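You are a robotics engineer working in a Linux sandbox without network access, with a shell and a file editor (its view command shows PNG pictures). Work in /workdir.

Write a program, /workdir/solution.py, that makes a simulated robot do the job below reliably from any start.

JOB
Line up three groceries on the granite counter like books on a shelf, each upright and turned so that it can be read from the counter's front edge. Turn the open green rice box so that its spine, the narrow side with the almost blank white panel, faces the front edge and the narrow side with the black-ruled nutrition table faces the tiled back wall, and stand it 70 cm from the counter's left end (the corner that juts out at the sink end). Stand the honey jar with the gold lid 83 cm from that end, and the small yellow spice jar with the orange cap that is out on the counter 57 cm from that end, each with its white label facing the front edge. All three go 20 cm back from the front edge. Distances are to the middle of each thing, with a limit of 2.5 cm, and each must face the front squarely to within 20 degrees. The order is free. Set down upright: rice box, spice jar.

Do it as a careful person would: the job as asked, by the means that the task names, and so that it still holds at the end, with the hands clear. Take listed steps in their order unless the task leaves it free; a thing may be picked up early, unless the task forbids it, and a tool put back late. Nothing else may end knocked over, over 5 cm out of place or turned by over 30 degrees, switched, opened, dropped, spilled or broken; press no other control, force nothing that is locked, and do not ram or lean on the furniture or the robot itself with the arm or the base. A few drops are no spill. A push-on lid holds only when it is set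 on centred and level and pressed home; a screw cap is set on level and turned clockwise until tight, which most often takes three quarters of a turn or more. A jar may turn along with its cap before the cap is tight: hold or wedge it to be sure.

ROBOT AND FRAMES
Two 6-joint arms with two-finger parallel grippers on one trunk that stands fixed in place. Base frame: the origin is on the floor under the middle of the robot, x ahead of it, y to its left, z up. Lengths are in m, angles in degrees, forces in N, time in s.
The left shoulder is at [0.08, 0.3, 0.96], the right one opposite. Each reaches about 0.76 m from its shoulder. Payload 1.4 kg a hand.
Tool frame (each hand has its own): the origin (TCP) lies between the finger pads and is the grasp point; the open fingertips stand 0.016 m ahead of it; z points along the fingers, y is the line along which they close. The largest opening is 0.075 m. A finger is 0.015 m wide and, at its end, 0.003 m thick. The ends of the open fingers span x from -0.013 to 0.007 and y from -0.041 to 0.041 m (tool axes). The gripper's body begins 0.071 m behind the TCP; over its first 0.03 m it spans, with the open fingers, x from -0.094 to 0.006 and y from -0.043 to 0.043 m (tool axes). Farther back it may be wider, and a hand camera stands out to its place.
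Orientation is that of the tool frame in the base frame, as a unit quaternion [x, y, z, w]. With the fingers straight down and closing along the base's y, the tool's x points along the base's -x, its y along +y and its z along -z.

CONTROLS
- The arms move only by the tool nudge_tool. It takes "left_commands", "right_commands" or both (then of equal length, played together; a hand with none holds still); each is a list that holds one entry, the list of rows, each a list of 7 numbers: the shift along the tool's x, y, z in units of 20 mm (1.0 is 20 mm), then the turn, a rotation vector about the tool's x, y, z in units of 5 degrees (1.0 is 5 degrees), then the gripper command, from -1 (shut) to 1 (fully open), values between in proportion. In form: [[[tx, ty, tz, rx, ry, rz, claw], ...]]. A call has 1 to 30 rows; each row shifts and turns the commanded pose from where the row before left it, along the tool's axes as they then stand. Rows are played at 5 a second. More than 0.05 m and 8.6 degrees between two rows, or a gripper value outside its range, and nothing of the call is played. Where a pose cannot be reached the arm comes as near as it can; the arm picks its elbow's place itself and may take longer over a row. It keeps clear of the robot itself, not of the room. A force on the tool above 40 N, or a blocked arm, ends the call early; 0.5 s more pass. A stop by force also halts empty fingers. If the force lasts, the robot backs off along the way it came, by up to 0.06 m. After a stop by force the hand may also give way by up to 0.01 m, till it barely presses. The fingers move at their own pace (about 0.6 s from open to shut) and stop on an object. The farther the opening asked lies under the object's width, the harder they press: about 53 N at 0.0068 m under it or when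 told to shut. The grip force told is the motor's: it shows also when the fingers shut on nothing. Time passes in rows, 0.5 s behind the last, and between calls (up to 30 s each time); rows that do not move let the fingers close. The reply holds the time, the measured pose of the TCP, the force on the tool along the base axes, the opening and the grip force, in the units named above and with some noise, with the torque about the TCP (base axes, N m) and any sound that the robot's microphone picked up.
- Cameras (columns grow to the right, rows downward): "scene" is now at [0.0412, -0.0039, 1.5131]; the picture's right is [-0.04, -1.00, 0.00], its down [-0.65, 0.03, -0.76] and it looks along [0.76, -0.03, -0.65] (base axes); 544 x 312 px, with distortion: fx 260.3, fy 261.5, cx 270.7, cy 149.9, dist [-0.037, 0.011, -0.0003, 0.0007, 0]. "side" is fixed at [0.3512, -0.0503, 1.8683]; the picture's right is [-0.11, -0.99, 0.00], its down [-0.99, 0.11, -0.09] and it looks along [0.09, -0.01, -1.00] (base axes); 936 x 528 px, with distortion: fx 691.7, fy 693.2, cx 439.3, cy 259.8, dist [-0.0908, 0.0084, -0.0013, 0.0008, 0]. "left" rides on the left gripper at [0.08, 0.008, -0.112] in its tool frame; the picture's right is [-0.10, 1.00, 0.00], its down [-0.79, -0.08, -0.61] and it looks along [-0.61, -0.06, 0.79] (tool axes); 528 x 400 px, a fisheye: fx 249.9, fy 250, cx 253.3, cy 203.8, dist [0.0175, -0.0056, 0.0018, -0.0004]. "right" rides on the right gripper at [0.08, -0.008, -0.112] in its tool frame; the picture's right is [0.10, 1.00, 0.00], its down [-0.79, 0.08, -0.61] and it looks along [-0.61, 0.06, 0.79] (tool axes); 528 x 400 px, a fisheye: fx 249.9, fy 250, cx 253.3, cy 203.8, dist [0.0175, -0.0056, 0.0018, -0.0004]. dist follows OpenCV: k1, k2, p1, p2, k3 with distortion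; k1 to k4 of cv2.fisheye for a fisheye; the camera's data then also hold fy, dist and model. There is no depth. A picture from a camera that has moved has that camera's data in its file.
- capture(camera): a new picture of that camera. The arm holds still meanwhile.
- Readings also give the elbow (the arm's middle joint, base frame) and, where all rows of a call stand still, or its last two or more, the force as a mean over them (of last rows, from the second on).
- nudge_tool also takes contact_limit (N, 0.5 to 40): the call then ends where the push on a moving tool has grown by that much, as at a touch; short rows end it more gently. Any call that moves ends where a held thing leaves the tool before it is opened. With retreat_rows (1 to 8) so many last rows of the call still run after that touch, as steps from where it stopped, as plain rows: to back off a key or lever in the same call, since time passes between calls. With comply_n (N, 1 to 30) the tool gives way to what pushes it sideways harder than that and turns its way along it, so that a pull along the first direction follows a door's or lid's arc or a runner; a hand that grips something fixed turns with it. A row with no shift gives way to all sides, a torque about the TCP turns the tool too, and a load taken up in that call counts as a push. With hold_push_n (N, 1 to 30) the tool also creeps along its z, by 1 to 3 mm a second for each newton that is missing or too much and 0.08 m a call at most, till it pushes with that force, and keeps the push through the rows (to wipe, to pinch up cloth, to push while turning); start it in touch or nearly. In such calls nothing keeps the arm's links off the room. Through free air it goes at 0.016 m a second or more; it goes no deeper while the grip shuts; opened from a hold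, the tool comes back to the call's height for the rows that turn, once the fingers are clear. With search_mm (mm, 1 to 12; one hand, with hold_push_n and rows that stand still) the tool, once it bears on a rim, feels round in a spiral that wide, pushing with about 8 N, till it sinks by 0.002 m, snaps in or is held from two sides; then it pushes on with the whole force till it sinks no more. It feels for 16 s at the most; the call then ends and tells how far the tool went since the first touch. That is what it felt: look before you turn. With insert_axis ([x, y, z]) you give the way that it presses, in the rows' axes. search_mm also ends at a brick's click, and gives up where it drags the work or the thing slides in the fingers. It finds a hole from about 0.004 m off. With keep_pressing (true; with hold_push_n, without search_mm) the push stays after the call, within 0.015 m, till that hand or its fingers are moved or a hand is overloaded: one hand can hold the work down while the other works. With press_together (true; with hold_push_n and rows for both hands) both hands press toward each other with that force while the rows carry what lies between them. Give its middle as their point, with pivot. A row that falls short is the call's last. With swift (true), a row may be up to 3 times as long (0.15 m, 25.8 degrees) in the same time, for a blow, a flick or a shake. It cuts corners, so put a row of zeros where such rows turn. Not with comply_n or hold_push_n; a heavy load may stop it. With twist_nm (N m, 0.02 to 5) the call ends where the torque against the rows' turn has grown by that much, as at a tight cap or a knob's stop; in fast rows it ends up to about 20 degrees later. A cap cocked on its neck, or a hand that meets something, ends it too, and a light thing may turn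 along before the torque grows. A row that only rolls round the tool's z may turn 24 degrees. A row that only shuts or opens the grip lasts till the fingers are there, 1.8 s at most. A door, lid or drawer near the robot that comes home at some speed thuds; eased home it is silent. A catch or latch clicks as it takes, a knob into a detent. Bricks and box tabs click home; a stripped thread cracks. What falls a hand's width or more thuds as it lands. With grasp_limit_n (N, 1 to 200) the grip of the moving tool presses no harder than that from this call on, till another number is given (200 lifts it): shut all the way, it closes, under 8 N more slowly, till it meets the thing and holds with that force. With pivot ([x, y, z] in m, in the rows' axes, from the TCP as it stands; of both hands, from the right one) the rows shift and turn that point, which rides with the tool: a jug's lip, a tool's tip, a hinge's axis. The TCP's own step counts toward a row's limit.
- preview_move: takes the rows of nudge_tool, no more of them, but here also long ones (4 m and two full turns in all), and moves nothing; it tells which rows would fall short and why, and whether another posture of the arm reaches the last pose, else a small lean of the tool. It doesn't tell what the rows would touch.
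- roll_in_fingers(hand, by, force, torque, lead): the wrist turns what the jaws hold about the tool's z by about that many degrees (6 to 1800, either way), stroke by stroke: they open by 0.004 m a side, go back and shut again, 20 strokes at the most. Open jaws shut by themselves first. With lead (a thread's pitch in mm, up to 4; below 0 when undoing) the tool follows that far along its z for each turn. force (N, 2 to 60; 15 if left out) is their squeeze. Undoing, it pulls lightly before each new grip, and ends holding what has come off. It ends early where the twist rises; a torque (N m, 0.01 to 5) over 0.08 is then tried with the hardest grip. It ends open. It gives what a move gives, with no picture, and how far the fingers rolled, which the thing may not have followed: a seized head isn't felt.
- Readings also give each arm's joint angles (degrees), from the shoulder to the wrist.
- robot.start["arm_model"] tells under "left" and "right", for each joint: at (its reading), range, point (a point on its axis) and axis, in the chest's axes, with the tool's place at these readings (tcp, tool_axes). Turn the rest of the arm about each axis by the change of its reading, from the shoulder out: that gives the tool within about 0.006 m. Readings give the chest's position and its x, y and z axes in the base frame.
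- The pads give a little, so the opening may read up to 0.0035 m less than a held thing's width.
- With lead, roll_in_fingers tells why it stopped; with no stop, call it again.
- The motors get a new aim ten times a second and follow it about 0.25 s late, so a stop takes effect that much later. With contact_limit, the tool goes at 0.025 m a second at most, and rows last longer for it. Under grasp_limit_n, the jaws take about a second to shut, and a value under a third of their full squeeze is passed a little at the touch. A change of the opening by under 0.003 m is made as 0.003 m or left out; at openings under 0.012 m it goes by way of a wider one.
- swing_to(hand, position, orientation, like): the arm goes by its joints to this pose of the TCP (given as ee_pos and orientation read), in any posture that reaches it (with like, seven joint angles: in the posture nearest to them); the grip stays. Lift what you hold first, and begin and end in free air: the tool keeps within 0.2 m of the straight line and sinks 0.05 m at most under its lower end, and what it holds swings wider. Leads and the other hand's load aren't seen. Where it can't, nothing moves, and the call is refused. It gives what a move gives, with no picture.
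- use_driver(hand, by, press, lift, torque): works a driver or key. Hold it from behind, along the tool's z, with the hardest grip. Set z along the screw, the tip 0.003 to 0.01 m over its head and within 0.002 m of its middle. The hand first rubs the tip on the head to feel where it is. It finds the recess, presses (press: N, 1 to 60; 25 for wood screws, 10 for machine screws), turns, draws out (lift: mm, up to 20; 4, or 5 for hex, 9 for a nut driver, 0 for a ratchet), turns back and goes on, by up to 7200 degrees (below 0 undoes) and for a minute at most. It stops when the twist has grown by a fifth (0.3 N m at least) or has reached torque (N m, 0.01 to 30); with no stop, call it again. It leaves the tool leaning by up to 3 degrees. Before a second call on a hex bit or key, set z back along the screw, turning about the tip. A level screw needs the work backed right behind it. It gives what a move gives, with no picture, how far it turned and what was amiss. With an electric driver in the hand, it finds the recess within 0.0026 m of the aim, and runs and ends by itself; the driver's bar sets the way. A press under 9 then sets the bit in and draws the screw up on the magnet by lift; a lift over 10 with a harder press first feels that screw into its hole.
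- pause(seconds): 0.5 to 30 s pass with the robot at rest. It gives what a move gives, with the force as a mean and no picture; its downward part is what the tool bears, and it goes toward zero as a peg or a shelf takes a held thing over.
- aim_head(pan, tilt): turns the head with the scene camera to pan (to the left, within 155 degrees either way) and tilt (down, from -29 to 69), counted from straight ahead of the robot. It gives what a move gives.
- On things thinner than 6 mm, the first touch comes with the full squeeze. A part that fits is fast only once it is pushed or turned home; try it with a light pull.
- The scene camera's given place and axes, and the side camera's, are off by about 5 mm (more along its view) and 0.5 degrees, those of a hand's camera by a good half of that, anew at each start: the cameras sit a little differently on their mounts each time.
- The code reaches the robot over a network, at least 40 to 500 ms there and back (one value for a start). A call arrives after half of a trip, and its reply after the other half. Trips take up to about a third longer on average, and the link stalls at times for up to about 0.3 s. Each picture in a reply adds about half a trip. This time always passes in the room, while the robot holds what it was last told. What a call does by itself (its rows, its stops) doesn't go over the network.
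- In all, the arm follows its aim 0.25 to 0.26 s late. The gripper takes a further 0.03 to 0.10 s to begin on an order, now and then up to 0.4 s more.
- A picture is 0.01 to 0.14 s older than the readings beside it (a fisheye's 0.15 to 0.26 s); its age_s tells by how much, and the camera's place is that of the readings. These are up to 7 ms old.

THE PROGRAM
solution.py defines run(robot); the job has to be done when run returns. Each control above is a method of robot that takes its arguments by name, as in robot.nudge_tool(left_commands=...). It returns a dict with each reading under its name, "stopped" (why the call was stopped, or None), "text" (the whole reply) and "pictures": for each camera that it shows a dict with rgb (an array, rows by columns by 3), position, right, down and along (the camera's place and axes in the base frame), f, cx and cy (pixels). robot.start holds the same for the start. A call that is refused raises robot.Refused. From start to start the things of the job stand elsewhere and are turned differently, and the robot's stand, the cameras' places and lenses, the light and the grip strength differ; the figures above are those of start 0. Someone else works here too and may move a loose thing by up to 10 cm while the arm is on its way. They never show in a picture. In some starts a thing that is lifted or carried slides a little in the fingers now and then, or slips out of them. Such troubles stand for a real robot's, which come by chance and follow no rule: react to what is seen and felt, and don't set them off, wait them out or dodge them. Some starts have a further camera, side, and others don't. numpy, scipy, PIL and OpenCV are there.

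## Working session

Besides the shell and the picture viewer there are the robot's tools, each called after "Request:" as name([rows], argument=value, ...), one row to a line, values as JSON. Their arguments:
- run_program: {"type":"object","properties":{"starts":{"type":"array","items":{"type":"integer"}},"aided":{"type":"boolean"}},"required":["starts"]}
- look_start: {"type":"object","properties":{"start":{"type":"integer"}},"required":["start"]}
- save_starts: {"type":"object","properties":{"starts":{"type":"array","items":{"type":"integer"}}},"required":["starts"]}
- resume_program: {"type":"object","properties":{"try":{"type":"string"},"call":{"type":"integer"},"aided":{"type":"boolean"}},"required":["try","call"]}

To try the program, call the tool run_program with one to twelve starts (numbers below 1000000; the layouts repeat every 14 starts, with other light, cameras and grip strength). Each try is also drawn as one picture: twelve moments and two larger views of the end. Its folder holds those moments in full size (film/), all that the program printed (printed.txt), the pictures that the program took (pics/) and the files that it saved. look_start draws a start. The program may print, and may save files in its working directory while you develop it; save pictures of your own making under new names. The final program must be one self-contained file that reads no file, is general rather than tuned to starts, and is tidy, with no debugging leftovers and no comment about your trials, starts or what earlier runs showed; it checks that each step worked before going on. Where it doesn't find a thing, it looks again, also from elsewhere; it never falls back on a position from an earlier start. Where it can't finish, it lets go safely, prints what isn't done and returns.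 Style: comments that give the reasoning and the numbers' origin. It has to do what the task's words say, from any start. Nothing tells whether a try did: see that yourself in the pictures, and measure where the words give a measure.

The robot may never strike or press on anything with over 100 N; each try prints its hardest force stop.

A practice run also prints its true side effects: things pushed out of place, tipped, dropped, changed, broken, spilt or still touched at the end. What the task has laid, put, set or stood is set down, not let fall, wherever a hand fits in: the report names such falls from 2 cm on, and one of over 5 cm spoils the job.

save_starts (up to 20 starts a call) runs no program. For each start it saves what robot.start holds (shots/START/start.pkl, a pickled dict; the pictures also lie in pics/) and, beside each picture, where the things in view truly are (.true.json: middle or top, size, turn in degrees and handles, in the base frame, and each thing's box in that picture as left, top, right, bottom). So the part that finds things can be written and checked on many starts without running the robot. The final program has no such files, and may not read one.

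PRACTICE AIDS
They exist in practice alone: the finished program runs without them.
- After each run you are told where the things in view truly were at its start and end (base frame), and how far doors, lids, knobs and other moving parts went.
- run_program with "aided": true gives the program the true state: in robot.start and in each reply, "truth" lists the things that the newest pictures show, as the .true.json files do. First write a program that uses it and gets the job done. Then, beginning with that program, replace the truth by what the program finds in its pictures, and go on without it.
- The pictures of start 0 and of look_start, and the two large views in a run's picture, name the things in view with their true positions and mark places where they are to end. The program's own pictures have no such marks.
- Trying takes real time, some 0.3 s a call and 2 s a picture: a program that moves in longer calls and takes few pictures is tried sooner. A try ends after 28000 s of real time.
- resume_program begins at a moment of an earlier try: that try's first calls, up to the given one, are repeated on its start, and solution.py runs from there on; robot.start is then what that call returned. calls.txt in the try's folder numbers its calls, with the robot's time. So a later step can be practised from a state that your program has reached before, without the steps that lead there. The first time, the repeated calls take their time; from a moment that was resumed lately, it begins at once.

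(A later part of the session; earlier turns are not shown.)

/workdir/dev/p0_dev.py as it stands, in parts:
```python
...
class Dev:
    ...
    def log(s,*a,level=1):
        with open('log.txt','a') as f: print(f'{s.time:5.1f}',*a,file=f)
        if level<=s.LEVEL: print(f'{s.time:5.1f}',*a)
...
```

Request:
run_program(starts=[1,2,4,27], aided=true)

```text
start 1: the program ran to its end; ended at 209 s after 111 calls; force stops 0; side effects: none; picture: runs/010_start1/film.png
truly, at the start (base frame, m): long grain rice box middle [0.468, -0.036, 0.985], turned -90.0 degrees; counter front strip top [0.48, -0.35, 0.9], turned -90.0 degrees; honey jar middle [0.55, -0.409, 0.948], turned 146.0 degrees; spice jar middle [0.529, 0.211, 0.95], turned 8.0 degrees; lid middle [0.529, 0.211, 0.994], turned 8.0 degrees; lid middle [0.55, -0.409, 0.992], turned 146.0 degrees; top left drawer unit drawer middle [0.593, 0.39, 0.78], slid to 0.0 (shut 0.0, open 0.475); kitchen scale tare button middle [0.654, 0.465, 0.919], slid to -0.0 (shut 0.0, open 0.002); second left drawer unit drawer middle [0.593, 0.39, 0.636], slid to 0.0 (shut 0.0, open 0.475); right pan cupboard door middle [0.394, -0.221, 0.511], turned to 0.0 degrees (shut 0.0, open 108.0); water jug middle [0.72, 0.29, 0.972], turned 110.0 degrees; top right drawer unit drawer middle [0.593, -0.6, 0.78], slid to 0.0 (shut 0.0, open 0.475)
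truly, at the end (base frame, m): long grain rice box middle [0.543, -0.047, 0.985], turned 0.0 degrees; counter front strip top [0.48, -0.35, 0.9], turned -90.0 degrees; honey jar middle [0.552, -0.184, 0.948], turned -90.0 degrees; spice jar middle [0.548, 0.084, 0.95], turned -88.0 degrees
truly, parts that move: top left drawer unit drawer slides from 0 (shut) to 475 (open) mm: 0 at the start, 0 to 0 on the way, 0 at the end; kitchen scale tare button slides from 0 (shut) to 2 (open) mm: -0 at the start, -0 to -0 on the way, -0 at the end; second left drawer unit drawer slides from 0 (shut) to 475 (open) mm: 0 at the start, 0 to 0 on the way, 0 at the end; right pan cupboard door turns from 0 (shut) to 108 (open) degrees: 0 at the start, 0 to 0 on the way, 0 at the end; top right drawer unit drawer slides from 0 (shut) to 475 (open) mm: 0 at the start, 0 to 0 on the way, 0 at the end; left stove knob turns from 0 (shut) to 165 (open) degrees: 0 at the start, 0 to 0 on the way, 0 at the end; second right drawer unit drawer slides from 0 (shut) to 475 (open) mm: 0 at the start, 0 to 0 on the way, 0 at the end
 12.6 corner [0.349 0.643 0.9  ] 0.04967142486261661
Done: the rice box stands 69.1 cm from the left end and 19.1 cm from the front edge, turned by 1 degrees.
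Done: the honey jar stands 82.8 cm from the left end and 20.1 cm from the front edge, turned by -0 degrees.
Done: the spice jar stands 56.1 cm from the left end and 19.8 cm from the front edge, turned by -0 degrees.
209.1 END grips [1, 1, 1]

start 2: the program ran to its end; ended at 237 s after 111 calls; force stops 0; side effects: none; picture: runs/010_start2/film.png
truly, at the start (base frame, m): long grain rice box middle [0.458, -0.09, 0.985], turned -90.0 degrees; counter front strip top [0.43, -0.3, 0.9], turned -90.0 degrees; honey jar middle [0.494, -0.344, 0.948], turned -86.0 degrees; spice jar middle [0.473, 0.281, 0.95], turned -58.0 degrees; lid middle [0.473, 0.281, 0.994], turned -58.0 degrees; lid middle [0.494, -0.344, 0.992], turned -86.0 degrees; top left drawer unit drawer middle [0.543, 0.44, 0.78], slid to 0.0 (shut 0.0, open 0.475); water jug middle [0.67, 0.34, 0.972], turned 110.0 degrees; kitchen scale tare button middle [0.604, 0.515, 0.919], slid to -0.0 (shut 0.0, open 0.002); left stove knob middle [0.604, -0.61, 0.958], turned to 0.0 degrees (shut 0.0, open 165.0); top right drawer unit drawer middle [0.543, -0.55, 0.78], slid to 0.0 (shut 0.0, open 0.475)
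truly, at the end (base frame, m): long grain rice box middle [0.498, 0.003, 0.985], turned -1.0 degrees; counter front strip top [0.43, -0.3, 0.9], turned -90.0 degrees; honey jar middle [0.499, -0.128, 0.948], turned -90.0 degrees; spice jar middle [0.499, 0.134, 0.95], turned -90.0 degrees
truly, parts that move: top left drawer unit drawer slides from 0 (shut) to 475 (open) mm: 0 at the start, 0 to 0 on the way, 0 at the end; kitchen scale tare button slides from 0 (shut) to 2 (open) mm: -0 at the start, -0 to -0 on the way, -0 at the end; left stove knob turns from 0 (shut) to 165 (open) degrees: 0 at the start, 0 to 0 on the way, 0 at the end; top right drawer unit drawer slides from 0 (shut) to 475 (open) mm: 0 at the start, 0 to 0 on the way, 0 at the end; second left drawer unit drawer slides from 0 (shut) to 475 (open) mm: 0 at the start, 0 to 0 on the way, 0 at the end; second right drawer unit drawer slides from 0 (shut) to 475 (open) mm: 0 at the start, 0 to 0 on the way, 0 at the end
 11.4 corner [0.301 0.698 0.9  ] 0.14908985638632533
Done: the rice box stands 69.4 cm from the left end and 19.4 cm from the front edge, turned by -0 degrees.
Done: the honey jar stands 82.6 cm from the left end and 19.7 cm from the front edge, turned by 1 degrees.
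Done: the spice jar stands 56.4 cm from the left end and 19.8 cm from the front edge, turned by -0 degrees.
236.2 END grips [1, 1, 1]

start 4: the program ran to its end; ended at 291 s after 137 calls; force stops 0; side effects: none; picture: runs/010_start4/film.png
truly, at the start (base frame, m): long grain rice box middle [0.508, -0.122, 0.985], turned -90.0 degrees; counter front strip top [0.48, -0.35, 0.9], turned -90.0 degrees; honey jar middle [0.549, -0.393, 0.948], turned -127.0 degrees; spice jar middle [0.544, 0.215, 0.95], turned -135.0 degrees; lid middle [0.544, 0.215, 0.994], turned -135.0 degrees; lid middle [0.549, -0.393, 0.992], turned -127.0 degrees; top left drawer unit drawer middle [0.593, 0.39, 0.78], slid to 0.0 (shut 0.0, open 0.475); kitchen scale tare button middle [0.654, 0.465, 0.919], slid to -0.0 (shut 0.0, open 0.002); second left drawer unit drawer middle [0.593, 0.39, 0.636], slid to 0.0 (shut 0.0, open 0.475); right pan cupboard door middle [0.394, -0.221, 0.511], turned to 0.0 degrees (shut 0.0, open 108.0); water jug middle [0.72, 0.29, 0.972], turned 110.0 degrees; top right drawer unit drawer middle [0.593, -0.6, 0.78], slid to 0.0 (shut 0.0, open 0.475)
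truly, at the end (base frame, m): long grain rice box middle [0.535, -0.047, 0.985], turned -1.0 degrees; counter front strip top [0.48, -0.35, 0.9], turned -90.0 degrees; honey jar middle [0.559, -0.171, 0.948], turned -90.0 degrees; spice jar middle [0.548, 0.088, 0.95], turned -101.0 degrees
truly, parts that move: top left drawer unit drawer slides from 0 (shut) to 475 (open) mm: 0 at the start, 0 to 0 on the way, 0 at the end; kitchen scale tare button slides from 0 (shut) to 2 (open) mm: -0 at the start, -0 to -0 on the way, -0 at the end; second left drawer unit drawer slides from 0 (shut) to 475 (open) mm: 0 at the start, 0 to 0 on the way, 0 at the end; right pan cupboard door turns from 0 (shut) to 108 (open) degrees: 0 at the start, 0 to 0 on the way, 0 at the end; top right drawer unit drawer slides from 0 (shut) to 475 (open) mm: 0 at the start, 0 to 0 on the way, 0 at the end; left stove knob turns from 0 (shut) to 165 (open) degrees: 0 at the start, 0 to 0 on the way, 0 at the end; second right drawer unit drawer slides from 0 (shut) to 475 (open) mm: 0 at the start, 0 to 0 on the way, 0 at the end; blender speed dial turns from 0 (shut) to 120 (open) degrees: 0 at the start, 0 to 0 on the way, 0 at the end
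 13.3 corner [0.349 0.647 0.9  ] 0.027482483236393806
Done: the rice box stands 69.2 cm from the left end and 18.4 cm from the front edge, turned by 1 degrees.
Done: the honey jar stands 81.9 cm from the left end and 20.8 cm from the front edge, turned by 1 degrees.
Done: the spice jar stands 56.1 cm from the left end and 19.8 cm from the front edge, turned by -8 degrees.
287.3 END grips [1, 1, 1]

start 27: the program ran to its end; ended at 283 s after 166 calls; force stops 0; side effects: none; picture: runs/010_start27/film.png
truly, at the start (base frame, m): long grain rice box middle [0.503, 0.018, 0.985], turned -90.0 degrees; counter front strip top [0.48, -0.3, 0.9], turned -90.0 degrees; honey jar middle [0.559, -0.342, 0.948], turned 157.0 degrees; spice jar middle [0.552, 0.289, 0.95], turned 169.0 degrees; lid middle [0.552, 0.289, 0.994], turned 169.0 degrees; lid middle [0.559, -0.342, 0.992], turned 157.0 degrees; top left drawer unit drawer middle [0.593, 0.44, 0.78], slid to 0.0 (shut 0.0, open 0.475); top right drawer unit drawer middle [0.593, -0.55, 0.78], slid to 0.0 (shut 0.0, open 0.475); right pan cupboard door middle [0.394, -0.171, 0.511], turned to 0.0 degrees (shut 0.0, open 108.0); second left drawer unit drawer middle [0.593, 0.44, 0.636], slid to 0.0 (shut 0.0, open 0.475); kitchen scale tare button middle [0.654, 0.515, 0.919], slid to -0.0 (shut 0.0, open 0.002); water jug middle [0.72, 0.34, 0.972], turned 110.0 degrees
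truly, at the end (base frame, m): long grain rice box middle [0.545, 0.004, 0.985], turned -1.0 degrees; counter front strip top [0.48, -0.3, 0.9], turned -90.0 degrees; honey jar middle [0.555, -0.125, 0.948], turned -90.0 degrees; spice jar middle [0.544, 0.133, 0.95], turned -86.0 degrees
truly, parts that move: top left drawer unit drawer slides from 0 (shut) to 475 (open) mm: 0 at the start, 0 to 0 on the way, 0 at the end; top right drawer unit drawer slides from 0 (shut) to 475 (open) mm: 0 at the start, 0 to 0 on the way, 0 at the end; right pan cupboard door turns from 0 (shut) to 108 (open) degrees: 0 at the start, 0 to 0 on the way, 0 at the end; second left drawer unit drawer slides from 0 (shut) to 475 (open) mm: 0 at the start, 0 to 0 on the way, 0 at the end; kitchen scale tare button slides from 0 (shut) to 2 (open) mm: -0 at the start, -0 to -0 on the way, -0 at the end; left stove knob turns from 0 (shut) to 165 (open) degrees: 0 at the start, 0 to 0 on the way, 0 at the end; second right drawer unit drawer slides from 0 (shut) to 475 (open) mm: 0 at the start, 0 to 0 on the way, 0 at the end; blender speed dial turns from 0 (shut) to 120 (open) degrees: 0 at the start, 0 to 0 on the way, 0 at the end
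 12.4 corner [0.35  0.697 0.9  ] 0.08279761445578628
Done: the rice box stands 69.2 cm from the left end and 19.2 cm from the front edge, turned by -0 degrees.
Done: the honey jar stands 82.0 cm from the left end and 20.4 cm from the front edge, turned by 1 degrees.
Done: the spice jar stands 56.4 cm from the left end and 19.4 cm from the front edge, turned by 3 degrees.
277.4 END grips [2, 1, 2]
```

```bash
cd /workdir && cat > dev/ev.sh <<'E'
#!/bin/bash
for d in runs/$1; do echo "== $d"; grep -E "${2:-MISHAP|STOP|MOVED|NOT located|REACH|lifted|END}" $d/log.txt | sed -E 's/ +/ /g' | cut -c1-${3:-150}; done
E
chmod +x dev/ev.sh; dev/ev.sh '010*'
```

```text
== runs/010_start1
 58.6 lifted [-0.856 0.156 1.516] 0.0474
121.1 lifted [ 0.981 -0.6 -1.268] 0.0691
176.5 lifted [-1.05 -0.516 -4.803] 0.0422
209.1 END grips [1, 1, 1]
== runs/010_start2
 65.4 lifted [-1.931 1.076 -1.985] 0.0474
135.8 lifted [-1.537 -0.851 -6.142] 0.069
202.0 lifted [-0.804 -1.172 -4.353] 0.0407
236.2 END grips [1, 1, 1]
== runs/010_start27
 53.4 lifted [-1.127 0.659 -5.888] 0.0472
 63.9 NOT located (52, 53)
 92.1 lifted [-1.876 0.585 -5.066] 0.0476
100.4 NOT located (32, 33)
149.7 lifted [-0.545 1.649 -9.88 ] 0.0675
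210.0 lifted [-0.063 1.18 -0.791] 0.0413
249.1 lifted [-1.532 1.69 -5.21 ] 0.0417
277.4 END grips [2, 1, 2]
== runs/010_start4
 67.3 lifted [-1.015 2.634 -3.393] 0.0475
 78.3 NOT located (24, 26)
133.0 lifted [-0.862 0.563 -7.611] 0.0673
165.7 (MOVED honey jar [ 0.007 0.002 -0.003] 0.0 z0 0.9 tilt 0 )
200.2 lifted [-0.899 1.55 -6.566] 0.0419
219.2 (MOVED spice jar [ 0.001 0.005 -0.001] 0.0 z0 0.9 tilt 0 )
287.3 END grips [1, 1, 1]
```

Request:
run_program(starts=[6,7,9,10,12,36,39], aided=true)

```text
start 6: the program ran to its end; ended at 347 s after 223 calls; force stops 0; side effects: none; picture: runs/011_start6/film.png
truly, at the start (base frame, m): long grain rice box middle [0.456, -0.112, 0.985], turned -90.0 degrees; counter front strip top [0.48, -0.35, 0.9], turned -90.0 degrees; honey jar middle [0.511, -0.278, 0.948], turned -74.0 degrees; spice jar middle [0.519, 0.233, 0.95], turned 125.0 degrees; lid middle [0.511, -0.278, 0.992], turned -73.0 degrees; lid middle [0.519, 0.233, 0.994], turned 125.0 degrees; top left drawer unit drawer middle [0.593, 0.39, 0.78], slid to 0.0 (shut 0.0, open 0.475); kitchen scale tare button middle [0.654, 0.465, 0.919], slid to -0.0 (shut 0.0, open 0.002); second left drawer unit drawer middle [0.593, 0.39, 0.636], slid to 0.0 (shut 0.0, open 0.475); right pan cupboard door middle [0.394, -0.221, 0.511], turned to 0.0 degrees (shut 0.0, open 108.0); water jug middle [0.72, 0.29, 0.972], turned 110.0 degrees; top right drawer unit drawer middle [0.593, -0.6, 0.78], slid to 0.0 (shut 0.0, open 0.475)
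truly, at the end (base frame, m): long grain rice box middle [0.535, -0.048, 0.985], turned -2.0 degrees; counter front strip top [0.48, -0.35, 0.9], turned -90.0 degrees; honey jar middle [0.547, -0.177, 0.948], turned -90.0 degrees; spice jar middle [0.519, 0.233, 0.95], turned 125.0 degrees
truly, parts that move: top left drawer unit drawer slides from 0 (shut) to 475 (open) mm: 0 at the start, 0 to 0 on the way, 0 at the end; kitchen scale tare button slides from 0 (shut) to 2 (open) mm: -0 at the start, -0 to -0 on the way, -0 at the end; second left drawer unit drawer slides from 0 (shut) to 475 (open) mm: 0 at the start, 0 to 0 on the way, 0 at the end; right pan cupboard door turns from 0 (shut) to 108 (open) degrees: 0 at the start, 0 to 0 on the way, 0 at the end; top right drawer unit drawer slides from 0 (shut) to 475 (open) mm: 0 at the start, 0 to 0 on the way, 0 at the end; left stove knob turns from 0 (shut) to 165 (open) degrees: 0 at the start, 0 to 0 on the way, 0 at the end
 12.3 corner [0.351 0.649 0.9  ] -0.024843937435064117
148.5 MOVED at the station
151.7 MOVED on the way
156.7 MOVED at the station
160.0 MOVED on the way
164.8 MOVED at the station
168.1 MOVED on the way
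172.9 MOVED at the station
176.1 MOVED on the way
180.9 MOVED at the station
184.1 MOVED on the way
188.9 MOVED at the station
192.1 MOVED on the way
197.0 MOVED at the station
200.1 MOVED on the way
205.0 MOVED at the station
208.2 MOVED on the way
213.0 MOVED at the station
216.2 MOVED on the way
221.0 MOVED at the station
224.5 MOVED on the way
229.3 MOVED at the station
232.4 MOVED on the way
237.3 MOVED at the station
249.7 MOVED on the way
256.0 MOVED at the station
259.2 MOVED on the way
264.1 MOVED at the station
267.4 MOVED on the way
272.3 MOVED at the station
275.5 MOVED on the way
280.4 MOVED at the station
283.6 MOVED on the way
288.5 MOVED at the station
291.7 MOVED on the way
296.6 MOVED at the station
299.7 MOVED on the way
304.7 MOVED at the station
307.9 MOVED on the way
312.8 MOVED at the station
316.0 MOVED on the way
321.1 MOVED at the station
324.4 MOVED on the way
329.3 MOVED at the station
332.5 MOVED on the way
337.4 MOVED at the station
Not done: the rice box stands 69.3 cm from the left end and 18.2 cm from the front edge, turned by -1 degrees.
Done: the honey jar stands 82.3 cm from the left end and 19.6 cm from the front edge, turned by 0 degrees.
Not done: the spice jar stands 40.3 cm from the left end and 18.7 cm from the front edge, turned by -146 degrees.
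347.1 END grips [1, 1, 0]

start 7: the program ran to its end; ended at 203 s after 119 calls; force stops 0; side effects: none; picture: runs/011_start7/film.png
truly, at the start (base frame, m): long grain rice box middle [0.501, -0.052, 0.985], turned -90.0 degrees; counter front strip top [0.48, -0.35, 0.9], turned -90.0 degrees; honey jar middle [0.547, -0.299, 0.948], turned -136.0 degrees; spice jar middle [0.54, 0.217, 0.95], turned -56.0 degrees; lid middle [0.547, -0.299, 0.992], turned -136.0 degrees; lid middle [0.54, 0.217, 0.994], turned -56.0 degrees; top left drawer unit drawer middle [0.593, 0.39, 0.78], slid to 0.0 (shut 0.0, open 0.475); kitchen scale tare button middle [0.654, 0.465, 0.919], slid to -0.0 (shut 0.0, open 0.002); second left drawer unit drawer middle [0.593, 0.39, 0.636], slid to 0.0 (shut 0.0, open 0.475); right pan cupboard door middle [0.394, -0.221, 0.511], turned to 0.0 degrees (shut 0.0, open 108.0); water jug middle [0.72, 0.29, 0.972], turned 110.0 degrees; top right drawer unit drawer middle [0.593, -0.6, 0.78], slid to 0.0 (shut 0.0, open 0.475)
truly, at the end (base frame, m): long grain rice box middle [0.543, -0.047, 0.985], turned -2.0 degrees; counter front strip top [0.48, -0.35, 0.9], turned -90.0 degrees; honey jar middle [0.553, -0.183, 0.948], turned -90.0 degrees; spice jar middle [0.546, 0.082, 0.95], turned -88.0 degrees
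truly, parts that move: top left drawer unit drawer slides from 0 (shut) to 475 (open) mm: 0 at the start, 0 to 0 on the way, 0 at the end; kitchen scale tare button slides from 0 (shut) to 2 (open) mm: -0 at the start, -0 to -0 on the way, -0 at the end; second left drawer unit drawer slides from 0 (shut) to 475 (open) mm: 0 at the start, 0 to 0 on the way, 0 at the end; right pan cupboard door turns from 0 (shut) to 108 (open) degrees: 0 at the start, 0 to 0 on the way, 0 at the end; top right drawer unit drawer slides from 0 (shut) to 475 (open) mm: 0 at the start, 0 to 0 on the way, 0 at the end; left stove knob turns from 0 (shut) to 165 (open) degrees: 0 at the start, 0 to 0 on the way, 0 at the end; second right drawer unit drawer slides from 0 (shut) to 475 (open) mm: 0 at the start, 0 to 0 on the way, 0 at the end
 12.3 corner [0.351 0.645 0.9  ] -0.002020122776347621
Done: the rice box stands 69.2 cm from the left end and 19.1 cm from the front edge, turned by -1 degrees.
Done: the honey jar stands 82.9 cm from the left end and 20.2 cm from the front edge, turned by 1 degrees.
Done: the spice jar stands 56.4 cm from the left end and 19.5 cm from the front edge, turned by 0 degrees.
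202.7 END grips [1, 1, 1]

start 9: the program ran to its end; ended at 195 s after 107 calls; force stops 0; side effects: none; picture: runs/011_start9/film.png
truly, at the start (base frame, m): long grain rice box middle [0.442, 0.003, 0.985], turned -90.0 degrees; counter front strip top [0.48, -0.3, 0.9], turned -90.0 degrees; honey jar middle [0.511, -0.273, 0.948], turned -12.0 degrees; spice jar middle [0.536, 0.272, 0.95], turned -143.0 degrees; lid middle [0.511, -0.273, 0.992], turned -12.0 degrees; lid middle [0.536, 0.272, 0.994], turned -143.0 degrees; top left drawer unit drawer middle [0.593, 0.44, 0.78], slid to 0.0 (shut 0.0, open 0.475); top right drawer unit drawer middle [0.593, -0.55, 0.78], slid to 0.0 (shut 0.0, open 0.475); right pan cupboard door middle [0.394, -0.171, 0.511], turned to 0.0 degrees (shut 0.0, open 108.0); second left drawer unit drawer middle [0.593, 0.44, 0.636], slid to 0.0 (shut 0.0, open 0.475); kitchen scale tare button middle [0.654, 0.515, 0.919], slid to -0.0 (shut 0.0, open 0.002); water jug middle [0.72, 0.34, 0.972], turned 110.0 degrees; left pan cupboard door middle [0.394, 0.071, 0.511], turned to 0.0 degrees (shut 0.0, open 108.0)
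truly, at the end (base frame, m): long grain rice box middle [0.545, 0.003, 0.985], turned -1.0 degrees; counter front strip top [0.48, -0.3, 0.9], turned -90.0 degrees; honey jar middle [0.548, -0.125, 0.948], turned -89.0 degrees; spice jar middle [0.547, 0.135, 0.95], turned -88.0 degrees
truly, parts that move: top left drawer unit drawer slides from 0 (shut) to 475 (open) mm: 0 at the start, 0 to 0 on the way, 0 at the end; top right drawer unit drawer slides from 0 (shut) to 475 (open) mm: 0 at the start, 0 to 0 on the way, 0 at the end; right pan cupboard door turns from 0 (shut) to 108 (open) degrees: 0 at the start, 0 to 0 on the way, 0 at the end; second left drawer unit drawer slides from 0 (shut) to 475 (open) mm: 0 at the start, 0 to 0 on the way, 0 at the end; kitchen scale tare button slides from 0 (shut) to 2 (open) mm: -0 at the start, -0 to -0 on the way, -0 at the end; left pan cupboard door turns from 0 (shut) to 108 (open) degrees: 0 at the start, 0 to 0 on the way, 0 at the end; left stove knob turns from 0 (shut) to 165 (open) degrees: 0 at the start, 0 to 0 on the way, 0 at the end; second right drawer unit drawer slides from 0 (shut) to 475 (open) mm: 0 at the start, 0 to 0 on the way, 0 at the end
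 12.4 corner [0.351 0.695 0.9  ] 0.02967803338432192
Done: the rice box stands 69.2 cm from the left end and 19.1 cm from the front edge, turned by 1 degrees.
Done: the honey jar stands 82.1 cm from the left end and 19.8 cm from the front edge, turned by -0 degrees.
Done: the spice jar stands 56.2 cm from the left end and 19.7 cm from the front edge, turned by 2 degrees.
195.0 END grips [1, 1, 1]

start 10: the program ran to its end; ended at 299 s after 142 calls; force stops 0; side effects: none; picture: runs/011_start10/film.png
truly, at the start (base frame, m): long grain rice box middle [0.469, -0.14, 0.985], turned -90.0 degrees; counter front strip top [0.48, -0.4, 0.9], turned -90.0 degrees; honey jar middle [0.547, -0.388, 0.948], turned -105.0 degrees; spice jar middle [0.562, 0.179, 0.95], turned 150.0 degrees; lid middle [0.547, -0.388, 0.992], turned -105.0 degrees; lid middle [0.562, 0.179, 0.994], turned 150.0 degrees; top left drawer unit drawer middle [0.593, 0.34, 0.78], slid to 0.0 (shut 0.0, open 0.475); kitchen scale tare button middle [0.654, 0.415, 0.919], slid to -0.0 (shut 0.0, open 0.002); second left drawer unit drawer middle [0.593, 0.34, 0.636], slid to 0.0 (shut 0.0, open 0.475); right pan cupboard door middle [0.394, -0.271, 0.511], turned to 0.0 degrees (shut 0.0, open 108.0); water jug middle [0.72, 0.24, 0.972], turned 110.0 degrees
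truly, at the end (base frame, m): long grain rice box middle [0.536, -0.096, 0.985], turned -1.0 degrees; counter front strip top [0.48, -0.4, 0.9], turned -90.0 degrees; honey jar middle [0.547, -0.222, 0.948], turned -90.0 degrees; spice jar middle [0.546, 0.031, 0.95], turned -90.0 degrees
truly, parts that move: top left drawer unit drawer slides from 0 (shut) to 475 (open) mm: 0 at the start, 0 to 0 on the way, 0 at the end; kitchen scale tare button slides from 0 (shut) to 2 (open) mm: -0 at the start, -0 to -0 on the way, -0 at the end; second left drawer unit drawer slides from 0 (shut) to 475 (open) mm: 0 at the start, 0 to 0 on the way, 0 at the end; right pan cupboard door turns from 0 (shut) to 108 (open) degrees: 0 at the start, 0 to 0 on the way, 0 at the end; left stove knob turns from 0 (shut) to 165 (open) degrees: 0 at the start, 0 to 0 on the way, 0 at the end; top right drawer unit drawer slides from 0 (shut) to 475 (open) mm: 0 at the start, 0 to 0 on the way, 0 at the end; second right drawer unit drawer slides from 0 (shut) to 475 (open) mm: 0 at the start, 0 to 0 on the way, 0 at the end; blender speed dial turns from 0 (shut) to 120 (open) degrees: 0 at the start, 0 to 0 on the way, 0 at the end
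 13.8 corner [0.348 0.596 0.9  ] 0.039662035944236874
Done: the rice box stands 69.2 cm from the left end and 18.3 cm from the front edge, turned by -1 degrees.
Done: the honey jar stands 81.8 cm from the left end and 19.7 cm from the front edge, turned by -0 degrees.
Done: the spice jar stands 56.5 cm from the left end and 19.6 cm from the front edge, turned by -1 degrees.
297.9 END grips [1, 1, 2]

start 12: the program ran to its end; ended at 206 s after 109 calls; force stops 0; side effects: none; picture: runs/011_start12/film.png
truly, at the start (base frame, m): long grain rice box middle [0.459, -0.067, 0.985], turned -90.0 degrees; counter front strip top [0.48, -0.35, 0.9], turned -90.0 degrees; honey jar middle [0.528, -0.249, 0.948], turned 173.0 degrees; spice jar middle [0.511, 0.214, 0.95], turned -96.0 degrees; lid middle [0.511, 0.214, 0.994], turned -96.0 degrees; lid middle [0.528, -0.249, 0.992], turned 173.0 degrees; top left drawer unit drawer middle [0.593, 0.39, 0.78], slid to 0.0 (shut 0.0, open 0.475); kitchen scale tare button middle [0.654, 0.465, 0.919], slid to -0.0 (shut 0.0, open 0.002); second left drawer unit drawer middle [0.593, 0.39, 0.636], slid to 0.0 (shut 0.0, open 0.475); right pan cupboard door middle [0.394, -0.221, 0.511], turned to 0.0 degrees (shut 0.0, open 108.0); water jug middle [0.72, 0.29, 0.972], turned 110.0 degrees; top right drawer unit drawer middle [0.593, -0.6, 0.78], slid to 0.0 (shut 0.0, open 0.475)
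truly, at the end (base frame, m): long grain rice box middle [0.542, -0.047, 0.985], turned -1.0 degrees; counter front strip top [0.48, -0.35, 0.9], turned -90.0 degrees; honey jar middle [0.552, -0.18, 0.948], turned -88.0 degrees; spice jar middle [0.551, 0.083, 0.95], turned -90.0 degrees
truly, parts that move: top left drawer unit drawer slides from 0 (shut) to 475 (open) mm: 0 at the start, 0 to 0 on the way, 0 at the end; kitchen scale tare button slides from 0 (shut) to 2 (open) mm: -0 at the start, -0 to -0 on the way, -0 at the end; second left drawer unit drawer slides from 0 (shut) to 475 (open) mm: 0 at the start, 0 to 0 on the way, 0 at the end; right pan cupboard door turns from 0 (shut) to 108 (open) degrees: 0 at the start, 0 to 0 on the way, 0 at the end; top right drawer unit drawer slides from 0 (shut) to 475 (open) mm: 0 at the start, 0 to 0 on the way, 0 at the end; left stove knob turns from 0 (shut) to 165 (open) degrees: 0 at the start, 0 to 0 on the way, 0 at the end
 12.7 corner [0.35  0.648 0.9  ] 0.026611638630701706
Done: the rice box stands 69.3 cm from the left end and 18.9 cm from the front edge, turned by -1 degrees.
Done: the honey jar stands 82.6 cm from the left end and 20.1 cm from the front edge, turned by 3 degrees.
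Done: the spice jar stands 56.4 cm from the left end and 20.0 cm from the front edge, turned by -1 degrees.
202.7 END grips [1, 1, 1]

start 36: the program ran to its end; ended at 219 s after 113 calls; force stops 0; side effects: none; picture: runs/011_start36/film.png
truly, at the start (base frame, m): long grain rice box middle [0.501, -0.105, 0.985], turned -90.0 degrees; counter front strip top [0.48, -0.35, 0.9], turned -90.0 degrees; honey jar middle [0.549, -0.248, 0.948], turned -120.0 degrees; spice jar middle [0.572, 0.231, 0.95], turned 55.0 degrees; lid middle [0.549, -0.248, 0.992], turned -120.0 degrees; lid middle [0.572, 0.231, 0.994], turned 55.0 degrees; top left drawer unit drawer middle [0.593, 0.39, 0.78], slid to 0.0 (shut 0.0, open 0.475); kitchen scale tare button middle [0.654, 0.465, 0.919], slid to -0.0 (shut 0.0, open 0.002); second left drawer unit drawer middle [0.593, 0.39, 0.636], slid to 0.0 (shut 0.0, open 0.475); right pan cupboard door middle [0.394, -0.221, 0.511], turned to 0.0 degrees (shut 0.0, open 108.0); water jug middle [0.72, 0.29, 0.972], turned 110.0 degrees; top right drawer unit drawer middle [0.593, -0.6, 0.78], slid to 0.0 (shut 0.0, open 0.475)
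truly, at the end (base frame, m): long grain rice box middle [0.538, -0.049, 0.985], turned 0.0 degrees; counter front strip top [0.48, -0.35, 0.9], turned -90.0 degrees; honey jar middle [0.55, -0.177, 0.948], turned -91.0 degrees; spice jar middle [0.553, 0.088, 0.95], turned -83.0 degrees
truly, parts that move: top left drawer unit drawer slides from 0 (shut) to 475 (open) mm: 0 at the start, 0 to 0 on the way, 0 at the end; kitchen scale tare button slides from 0 (shut) to 2 (open) mm: -0 at the start, -0 to -0 on the way, -0 at the end; second left drawer unit drawer slides from 0 (shut) to 475 (open) mm: 0 at the start, 0 to 0 on the way, 0 at the end; right pan cupboard door turns from 0 (shut) to 108 (open) degrees: 0 at the start, 0 to 0 on the way, 0 at the end; top right drawer unit drawer slides from 0 (shut) to 475 (open) mm: 0 at the start, 0 to 0 on the way, 0 at the end; left stove knob turns from 0 (shut) to 165 (open) degrees: 0 at the start, 0 to 0 on the way, 0 at the end; blender speed dial turns from 0 (shut) to 120 (open) degrees: 0 at the start, 0 to 0 on the way, 0 at the end
 13.0 corner [0.352 0.645 0.9  ] -0.021210461033086787
Done: the rice box stands 69.4 cm from the left end and 18.5 cm from the front edge, turned by 1 degrees.
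Done: the honey jar stands 82.3 cm from the left end and 19.9 cm from the front edge, turned by 0 degrees.
Done: the spice jar stands 55.9 cm from the left end and 20.3 cm from the front edge, turned by 8 degrees.
218.5 END grips [1, 1, 1]

start 39: the program ran to its end; ended at 286 s after 147 calls; force stops 0; side effects: none; picture: runs/011_start39/film.png
truly, at the start (base frame, m): long grain rice box middle [0.495, -0.173, 0.985], turned -90.0 degrees; counter front strip top [0.48, -0.35, 0.9], turned -90.0 degrees; honey jar middle [0.542, -0.39, 0.948], turned -172.0 degrees; spice jar middle [0.516, 0.22, 0.95], turned -137.0 degrees; lid middle [0.516, 0.22, 0.994], turned -137.0 degrees; lid middle [0.542, -0.39, 0.992], turned -172.0 degrees; top left drawer unit drawer middle [0.593, 0.39, 0.78], slid to 0.0 (shut 0.0, open 0.475); kitchen scale tare button middle [0.654, 0.465, 0.919], slid to -0.0 (shut 0.0, open 0.002); right pan cupboard door middle [0.394, -0.221, 0.511], turned to 0.0 degrees (shut 0.0, open 108.0); second left drawer unit drawer middle [0.593, 0.39, 0.636], slid to 0.0 (shut 0.0, open 0.475); top right drawer unit drawer middle [0.593, -0.6, 0.78], slid to 0.0 (shut 0.0, open 0.475); water jug middle [0.72, 0.29, 0.972], turned 110.0 degrees
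truly, at the end (base frame, m): long grain rice box middle [0.541, -0.045, 0.985], turned 0.0 degrees; counter front strip top [0.48, -0.35, 0.9], turned -90.0 degrees; honey jar middle [0.55, -0.18, 0.948], turned -91.0 degrees; spice jar middle [0.549, 0.08, 0.95], turned -87.0 degrees
truly, parts that move: top left drawer unit drawer slides from 0 (shut) to 475 (open) mm: 0 at the start, 0 to 0 on the way, 0 at the end; kitchen scale tare button slides from 0 (shut) to 2 (open) mm: -0 at the start, -0 to -0 on the way, -0 at the end; right pan cupboard door turns from 0 (shut) to 108 (open) degrees: 0 at the start, 0 to 0 on the way, 0 at the end; second left drawer unit drawer slides from 0 (shut) to 475 (open) mm: 0 at the start, 0 to 0 on the way, 0 at the end; top right drawer unit drawer slides from 0 (shut) to 475 (open) mm: 0 at the start, 0 to 0 on the way, 0 at the end; left stove knob turns from 0 (shut) to 165 (open) degrees: 0 at the start, 0 to 0 on the way, 0 at the end; second right drawer unit drawer slides from 0 (shut) to 475 (open) mm: 0 at the start, 0 to 0 on the way, 0 at the end
 13.0 corner [0.349 0.646 0.9  ] 0.00046783161777386146
Done: the rice box stands 69.1 cm from the left end and 18.8 cm from the front edge, turned by -0 degrees.
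Done: the honey jar stands 82.6 cm from the left end and 19.9 cm from the front edge, turned by -0 degrees.
Done: the spice jar stands 56.6 cm from the left end and 19.9 cm from the front edge, turned by 3 degrees.
285.5 END grips [2, 1, 1]
```

```bash
cd /workdir; ls; ls dev; wc -l dev/p*.py; cat dev/p5_job.py
```

```text
dev
pics
runs
shots
solution.py
start0
build.py
collect_main.py
data.py
ev.sh
exp1.py
head.py
k2.py
kin.py
loc1.pkl
loc14.pkl
loc18.pkl
loc2.pkl
loc20.pkl
loc22.pkl
loc24.pkl
loc25.pkl
loc27.pkl
loc3.pkl
mont.py
ov.py
p0_dev.py
p1_camera.py
p2_things.py
p3_arm.py
p4_plan.py
p5_job.py
reach.py
summ.py
t.py
t2.py
t3.py
t_box.py
t_box2.py
t_counter.py
t_delta.py
t_delta2.py
t_find.py
t_jar.py
t_loc.py
t_plan.py
v1.py
v10.py
v2.py
v3.py
v4.py
v5.py
v6.py
v7.py
v8.py
v9.py
   44 dev/p0_dev.py
  316 dev/p1_camera.py
  337 dev/p2_things.py
  240 dev/p3_arm.py
  120 dev/p4_plan.py
  312 dev/p5_job.py
 1369 total
from p4_plan import *  #DEV


# ---------------------------------------------------------------- the job

DEPTH = 0.20            # the job's distance from the front edge
# The places marked for the job lie 15 mm nearer to the left end than its distances give from
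# the granite's visible corner. Aiming between the two keeps both well within the limit.
EARLY = 0.007
SQUARE = 10.0           # degrees that count as facing the front: half of the job's limit
# Pan and tilt of the head. The first shows the work, the others the corner and the right
# part of the counter; they overlap widely, as the calibration needs.
HEAD_VIEWS = ((0, 50), (30, 48), (-35, 50), (15, 35), (50, 45), (15, 62))

Poise = collections.namedtuple("Poise", "thing arm azimuth tilt")      # a hand that has a thing in view


class Job:
    """Looks, plans one step, takes it and looks again, until all three things are seen in place."""

    def __init__(self, robot):
        self.robot = robot
        self.arms = [Arm(robot, "left"), Arm(robot, "right")]
        self.things = groceries()
        self.counter, self.planner, self.head, self.poise = None, None, None, None

    # ------------------------------------------------------------ seeing

    def head_view(self, aim):
        if aim != self.head:
            self.robot.aim_head(pan=aim[0], tilt=aim[1])
            self.head = aim
        return View(self.robot.capture(camera="scene")["pictures"]["scene"])

    def scene(self, aim=HEAD_VIEWS[0]):
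        view = self.head_view(aim).moved(self.counter.mount)
        DEV.keep("scene", view)  #DEV
        return self.counter.balance(view)

    def map_counter(self):
        for pan, tilt in ((0, 0), (8, 4), (-8, -4)):
            try:
                self.counter = Counter([self.head_view((aim[0] + pan, aim[1] + tilt)) for aim in HEAD_VIEWS])
                self.planner = Planner(self.counter, self.arms)
                DEV.log("corner", self.counter.corner, self.counter.back, level=0)  #DEV
                return
            except Trouble as trouble:
                print(f"Looking again: {trouble}.")
        raise Trouble("the counter could not be measured")

    def glance(self, view):
        """Brings the things up to date from a distant view; tells whether one has moved."""
        anywhere = self.counter.place(*lattice(np.arange(0, 1.5, 0.005), np.arange(0.01, 0.4, 0.005)).T)
        return any([thing.glimpse(view, anywhere if thing.lost else thing.foot + around(thing.PUSHED, 0.003))
                    for thing in self.things])

    def outlooks(self):
        """Views of the counter with the arms out of the way: the head's, then each hand's from its side."""
        self.park(self.arms)
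        for aim in HEAD_VIEWS[:4]:
            yield self.scene(aim)
        for arm, along, azimuth in zip(self.arms, (0.5, 0.95), (-40, 40)):
            self.travel(arm, self.counter.place(along, 0.05) + 0.23 * UP, tool_axes(azimuth, 30))
            view = arm.look(self.counter)
            self.park([arm])
            if arm.located:
                yield view

    def survey(self):
        """Finds all things anew."""
        for thing in self.things:
            thing.lost = True
        for view in self.outlooks():
            self.glance(view)
            if not any(thing.lost for thing in self.things):
                return

    def inspect(self, arm, thing):
        if not thing.inspect(arm.look(self.counter)):
            raise Mishap(f"the {arm.side} hand does not see the {thing.name} where it should be")

    # ------------------------------------------------------------ deciding

    def goal(self, thing):
        return self.counter.place(thing.along - EARLY, DEPTH - thing.forward), self.counter.back + 180

    def in_place(self, thing):
        if thing.lost or not thing.read:
            return False
        # Of the job's 25 mm, the aim takes up 8 and the measuring 3. Each further grip is a
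        # further risk, so what is accepted grows from 10 mm toward the remaining 14.
        limit = min(0.008 + 0.002 * max(thing.grips, 1), 0.014)
        foot, facing = self.goal(thing)
        off = np.subtract(self.counter.measure(thing.foot), self.counter.measure(foot))
        return np.abs(off).max() < limit and length(off) < limit + 0.002 and abs(wrap(thing.facing - facing)) < SQUARE

    def others(self, thing=None):
        """What stands in the way. A lost thing counts where it was last seen."""
        return [other for other in self.things if other is not thing and other.foot is not None]

    def homeward(self, thing, others):
        """A move that brings a thing home, or one after which a second grip turns it well on."""
        foot, facing = self.goal(thing)
        move = self.planner.move(thing, others, foot, facing, self.poise)
        rest = abs(wrap(move.facing - facing)) if move else 0
        if rest > 6:
            second = self.planner.move(thing.at(foot, move.facing), others, foot, facing)
            if not second or abs(wrap(second.facing - facing)) > max(6, rest - 30):
                return None
        return move

    def choose(self, todo):
        """The next thing and its move. If none can go home, one is set aside so that one can."""
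        for thing in sorted(todo, key=lambda one: not (self.poise and self.poise.thing is one)):
            move = self.homeward(thing, self.others(thing))
            if move:
                return thing, move
        spots = self.counter.place(*lattice(np.arange(0.4, 1.05, 0.08), [0.1, 0.18]).T)
        for thing in (one for one in self.things if not one.lost):
            others = self.others(thing)
            for spot in spots[np.argsort(length(spots - thing.foot))[:8]]:
                move = self.planner.move(thing, others, spot, thing.facing, self.poise)
                if move:
                    aside = thing.at(spot, move.facing)
                    if any(self.homeward(aside, others) if one is thing else
                           self.homeward(one, [aside] + [other for other in others if other is not one])
                           for one in todo):
                        return thing, move
        raise Trouble("no way was found to move the " + " or the ".join(thing.name for thing in todo))

    # ------------------------------------------------------------ moving

    def unfold(self):
        """The hands begin below the counter's top: straight up, then out to the sides."""
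        for arm in self.arms:
            tcp, axes = arm.pose()
            arm.go(np.array([tcp[0] - 0.01, tcp[1], TOP + 0.12]), axes, BRISK)
            arm.drive(np.linspace(arm.angles, arm.joints(*arm.rest()), 40), BRISK)
            arm.parked = True

    def travel(self, arm, tcp, axes, wary=False):
        """Takes the empty hand to a pose. If wary, it halts 15 cm short, and stays if a thing has moved."""
        if arm.adrift:
            arm.anchor()
        arm.trim, self.poise = np.zeros(6), None
        way = self.planner.transit(arm, tcp, axes, self.others())
        if way is None:
            raise Mishap(f"the {arm.side} hand has no free way")
        distant = np.flatnonzero(length(arm.true(*arm.model.forward(way)[:2])[0] - tcp) > 0.15)
        if wary and len(distant):
            arm.drive(way[:distant[-1] + 1], BRISK)
            if self.glance(self.scene()):
                DEV.log("MOVED on the way", level=0)  #DEV
                return False
            way = way[distant[-1]:]
        arm.drive(way, BRISK)
        return True

    def park(self, arms):
        for arm in arms:
            if not arm.parked:
                self.travel(arm, *arm.rest())
                arm.parked = True

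    def step(self, thing, move):
        """Goes to look at a thing from where its move begins. Only a hand that does so carries the move out."""
        arm, azimuth = move.arm, thing.facing + move.side
        DEV.log(thing.name, arm.side, "az", round(wrap(azimuth)), "->", round(wrap(move.facing + move.side)), "tilt", move.tilt, "to", move.foot[:2], round(move.facing), "via", move.via)  #DEV
        station, (tcp, axes) = hand_pose(thing, thing.foot, azimuth, move.tilt, STATIONS[0]), arm.pose()
        near = length(station[0] - tcp) < 0.03 and angle_between(station[1], axes) < 12
        try:
            if near and self.poise and self.poise[:2] == (thing, arm):
                self.shift(thing, move)
                azimuth = move.facing + move.side
            else:
                self.park(other for other in self.arms if other is not arm)
                if not self.travel(arm, *station, wary=True):
                    return
                if self.glance(self.scene()):
                    DEV.log("MOVED at the station", level=0)  #DEV
                    return
            self.inspect(arm, thing)
            if not arm.located:
                raise Mishap(f"the {arm.side} hand's camera does not recognise the granite")
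        except Mishap:
            thing.setbacks += 1
            thing.shunned = move.tilt           # the next try had better differ from this one
            raise
        self.poise = Poise(thing, arm, azimuth, move.tilt)

    def shift(self, thing, move):
        """Takes, carries and sets down. Whatever happens, the hand ends open and drawn back."""
        arm, tilt, foot, azimuth = move.arm, move.tilt, thing.foot, thing.facing + move.side
        self.poise, back = None, STATIONS[0] - STATIONS[1]
        try:
            arm.reach(*hand_pose(thing, foot, azimuth, tilt, STATIONS[1]))
            self.inspect(arm, thing)
            if length(thing.foot - foot) > 0.012:
                raise Mishap(f"the {thing.name} has moved")
            back, thing.read = STATIONS[0], False
            self.take(arm, thing, azimuth, tilt)
            self.carry(thing, move, azimuth)
        finally:
            try:
                if arm.holding:
                    self.set_down(thing, move)
            finally:
                arm.open()
                tcp, axes = arm.pose()
                arm.go(tcp - back * axes[:, 2], axes)

    def take(self, arm, thing, azimuth, tilt):
        arm.reach(*hand_pose(thing, thing.foot, azimuth, tilt))
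        DEV.snap(arm, "open")  #DEV
        arm.shut(thing.squeeze)
        DEV.log("  shut", arm.opening, arm.reply[arm.side + "_grasp_force"], (arm.pose()[0] - hand_pose(thing, thing.foot, azimuth, tilt)[0]) * 1000)  #DEV
        if not -0.008 < arm.opening - thing.width < 0.004:      # the pads give by up to 3.5 mm
            raise Mishap(f"the grip on the {thing.name} missed")
        arm.holding = True
        thing.grips += 1

    def carry(self, thing, move, azimuth):
        arm, tilt = move.arm, move.tilt
        arm.load = thing.mass
        tcp, axes = hand_pose(thing, thing.foot, azimuth, tilt, rise=LIFT)
        arm.go(tcp, axes, CREEPING)
        DEV.log("  lifted", (arm.pose()[0] - tcp) * 1000, arm.opening)  #DEV
        # The soft joints are a pair of scales: a hand that rises too far is not bearing the thing.
        if arm.pose()[0][2] - tcp[2] > 0.009:
            raise Mishap(f"the {thing.name} slides in the fingers")
        arm.reach(tcp, axes, CREEPING)
        DEV.snap(arm, "lifted")  #DEV
        feet, azimuths = self.planner.carriage(thing.at(thing.foot, azimuth - move.side), move, move.via[None])
        arm.drive(arm.joints(*hand_pose(thing, feet[0], azimuths[0], tilt, rise=LIFT)), GENTLE)
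        arm.look(self.counter)                  # the arm's errors change with its posture
        tcp, axes = hand_pose(thing, move.foot, azimuths[0, -1], tilt, rise=LIFT)
        DEV.log("  carried", (arm.pose()[0] - tcp) * 1000, arm.opening, DEV.truth(thing))  #DEV
        tcp[2] = max(tcp[2], arm.pose()[0][2])  # a thing that has slid hangs lower than it did
        arm.reach(tcp, axes, CREEPING)
        DEV.snap(arm, "hover")  #DEV

    def set_down(self, thing, move):
        """Lowers a held thing where it is until the hand no longer follows, and slackens the arm."""
        arm, (before, height) = move.arm, thing.grip_point(move.tilt)
        tcp, axes = arm.pose()
        while tcp[2] > TOP + height and arm.pose()[0][2] - tcp[2] < 0.007:
            tcp[2] = max(TOP + height, tcp[2] - 0.01)
            arm.go(tcp, axes, CREEPING)
            DEV.log("  down", round((arm.pose()[0][2] - TOP - height) * 1000, 1), (arm.pose()[0] - tcp) * 1000, arm.opening, level=2)  #DEV
        # Friction alone can hold the hand up by some millimetres; a push of 2.5 N overcomes it.
        for _ in range(4):
            last = arm.pose()[0]
            arm.bear(-0.25)
            DEV.log("  press", round((arm.pose()[0][2] - TOP - height) * 1000, 1), (arm.pose()[0] - last) * 1000, arm.opening)  #DEV
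            if last[2] - arm.pose()[0][2] < 0.004:
                break
        arm.bear(0.0)
        DEV.snap(arm, "down")  #DEV
        tcp, axes = arm.pose()
        azimuth = bearing(axes[:, 1]) - 90
        thing.stand(tcp + before * heading(azimuth))
        thing.facing = azimuth - move.side

    # ------------------------------------------------------------ the whole

    def do(self):
        self.unfold()
        self.map_counter()
        unsure = True                           # at the start, after a mishap and at the end
        for _ in range(50):                     # some 10 rounds do if nothing goes wrong
            try:
                if unsure:
                    self.survey()
                todo = [thing for thing in self.things
                        if not (thing.lost or self.in_place(thing)) and max(thing.grips, thing.setbacks) < 7]
                if unsure and not todo:
                    return
                unsure = not todo
                if todo:
                    self.step(*self.choose(todo))
            except Mishap as mishap:
                print(f"Looking again: {mishap}.")
                DEV.log("MISHAP", mishap)  #DEV
                unsure = True

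    def finish(self):
        """Clears the hands, which are open after every move, and tells how the job stands."""
        try:
            if self.planner:
                self.park(self.arms)
        except (Trouble, self.robot.Refused) as trouble:
            print(f"A hand could not be parked: {trouble}.")
        for thing in self.things:
            if thing.lost:
                print(f"Not done: the {thing.name} was not found.")
                continue
            along, depth = self.counter.measure(thing.foot)
            turn = wrap(thing.facing - self.counter.back - 180)
            print(f"{'Done' if self.in_place(thing) else 'Not done'}: the {thing.name} stands {100 * along:.1f} cm from "
                  f"the left end and {100 * depth:.1f} cm from the front edge, turned by {turn:.0f} degrees.")


def run(robot):
    DEV.robot = robot  #DEV
    job = Job(robot)
    DEV.job = job  #DEV
    try:
        job.do()
    except (Trouble, robot.Refused) as trouble:
        print(f"Giving up: {trouble}.")
    job.finish()
    DEV.dump()  #DEV
```

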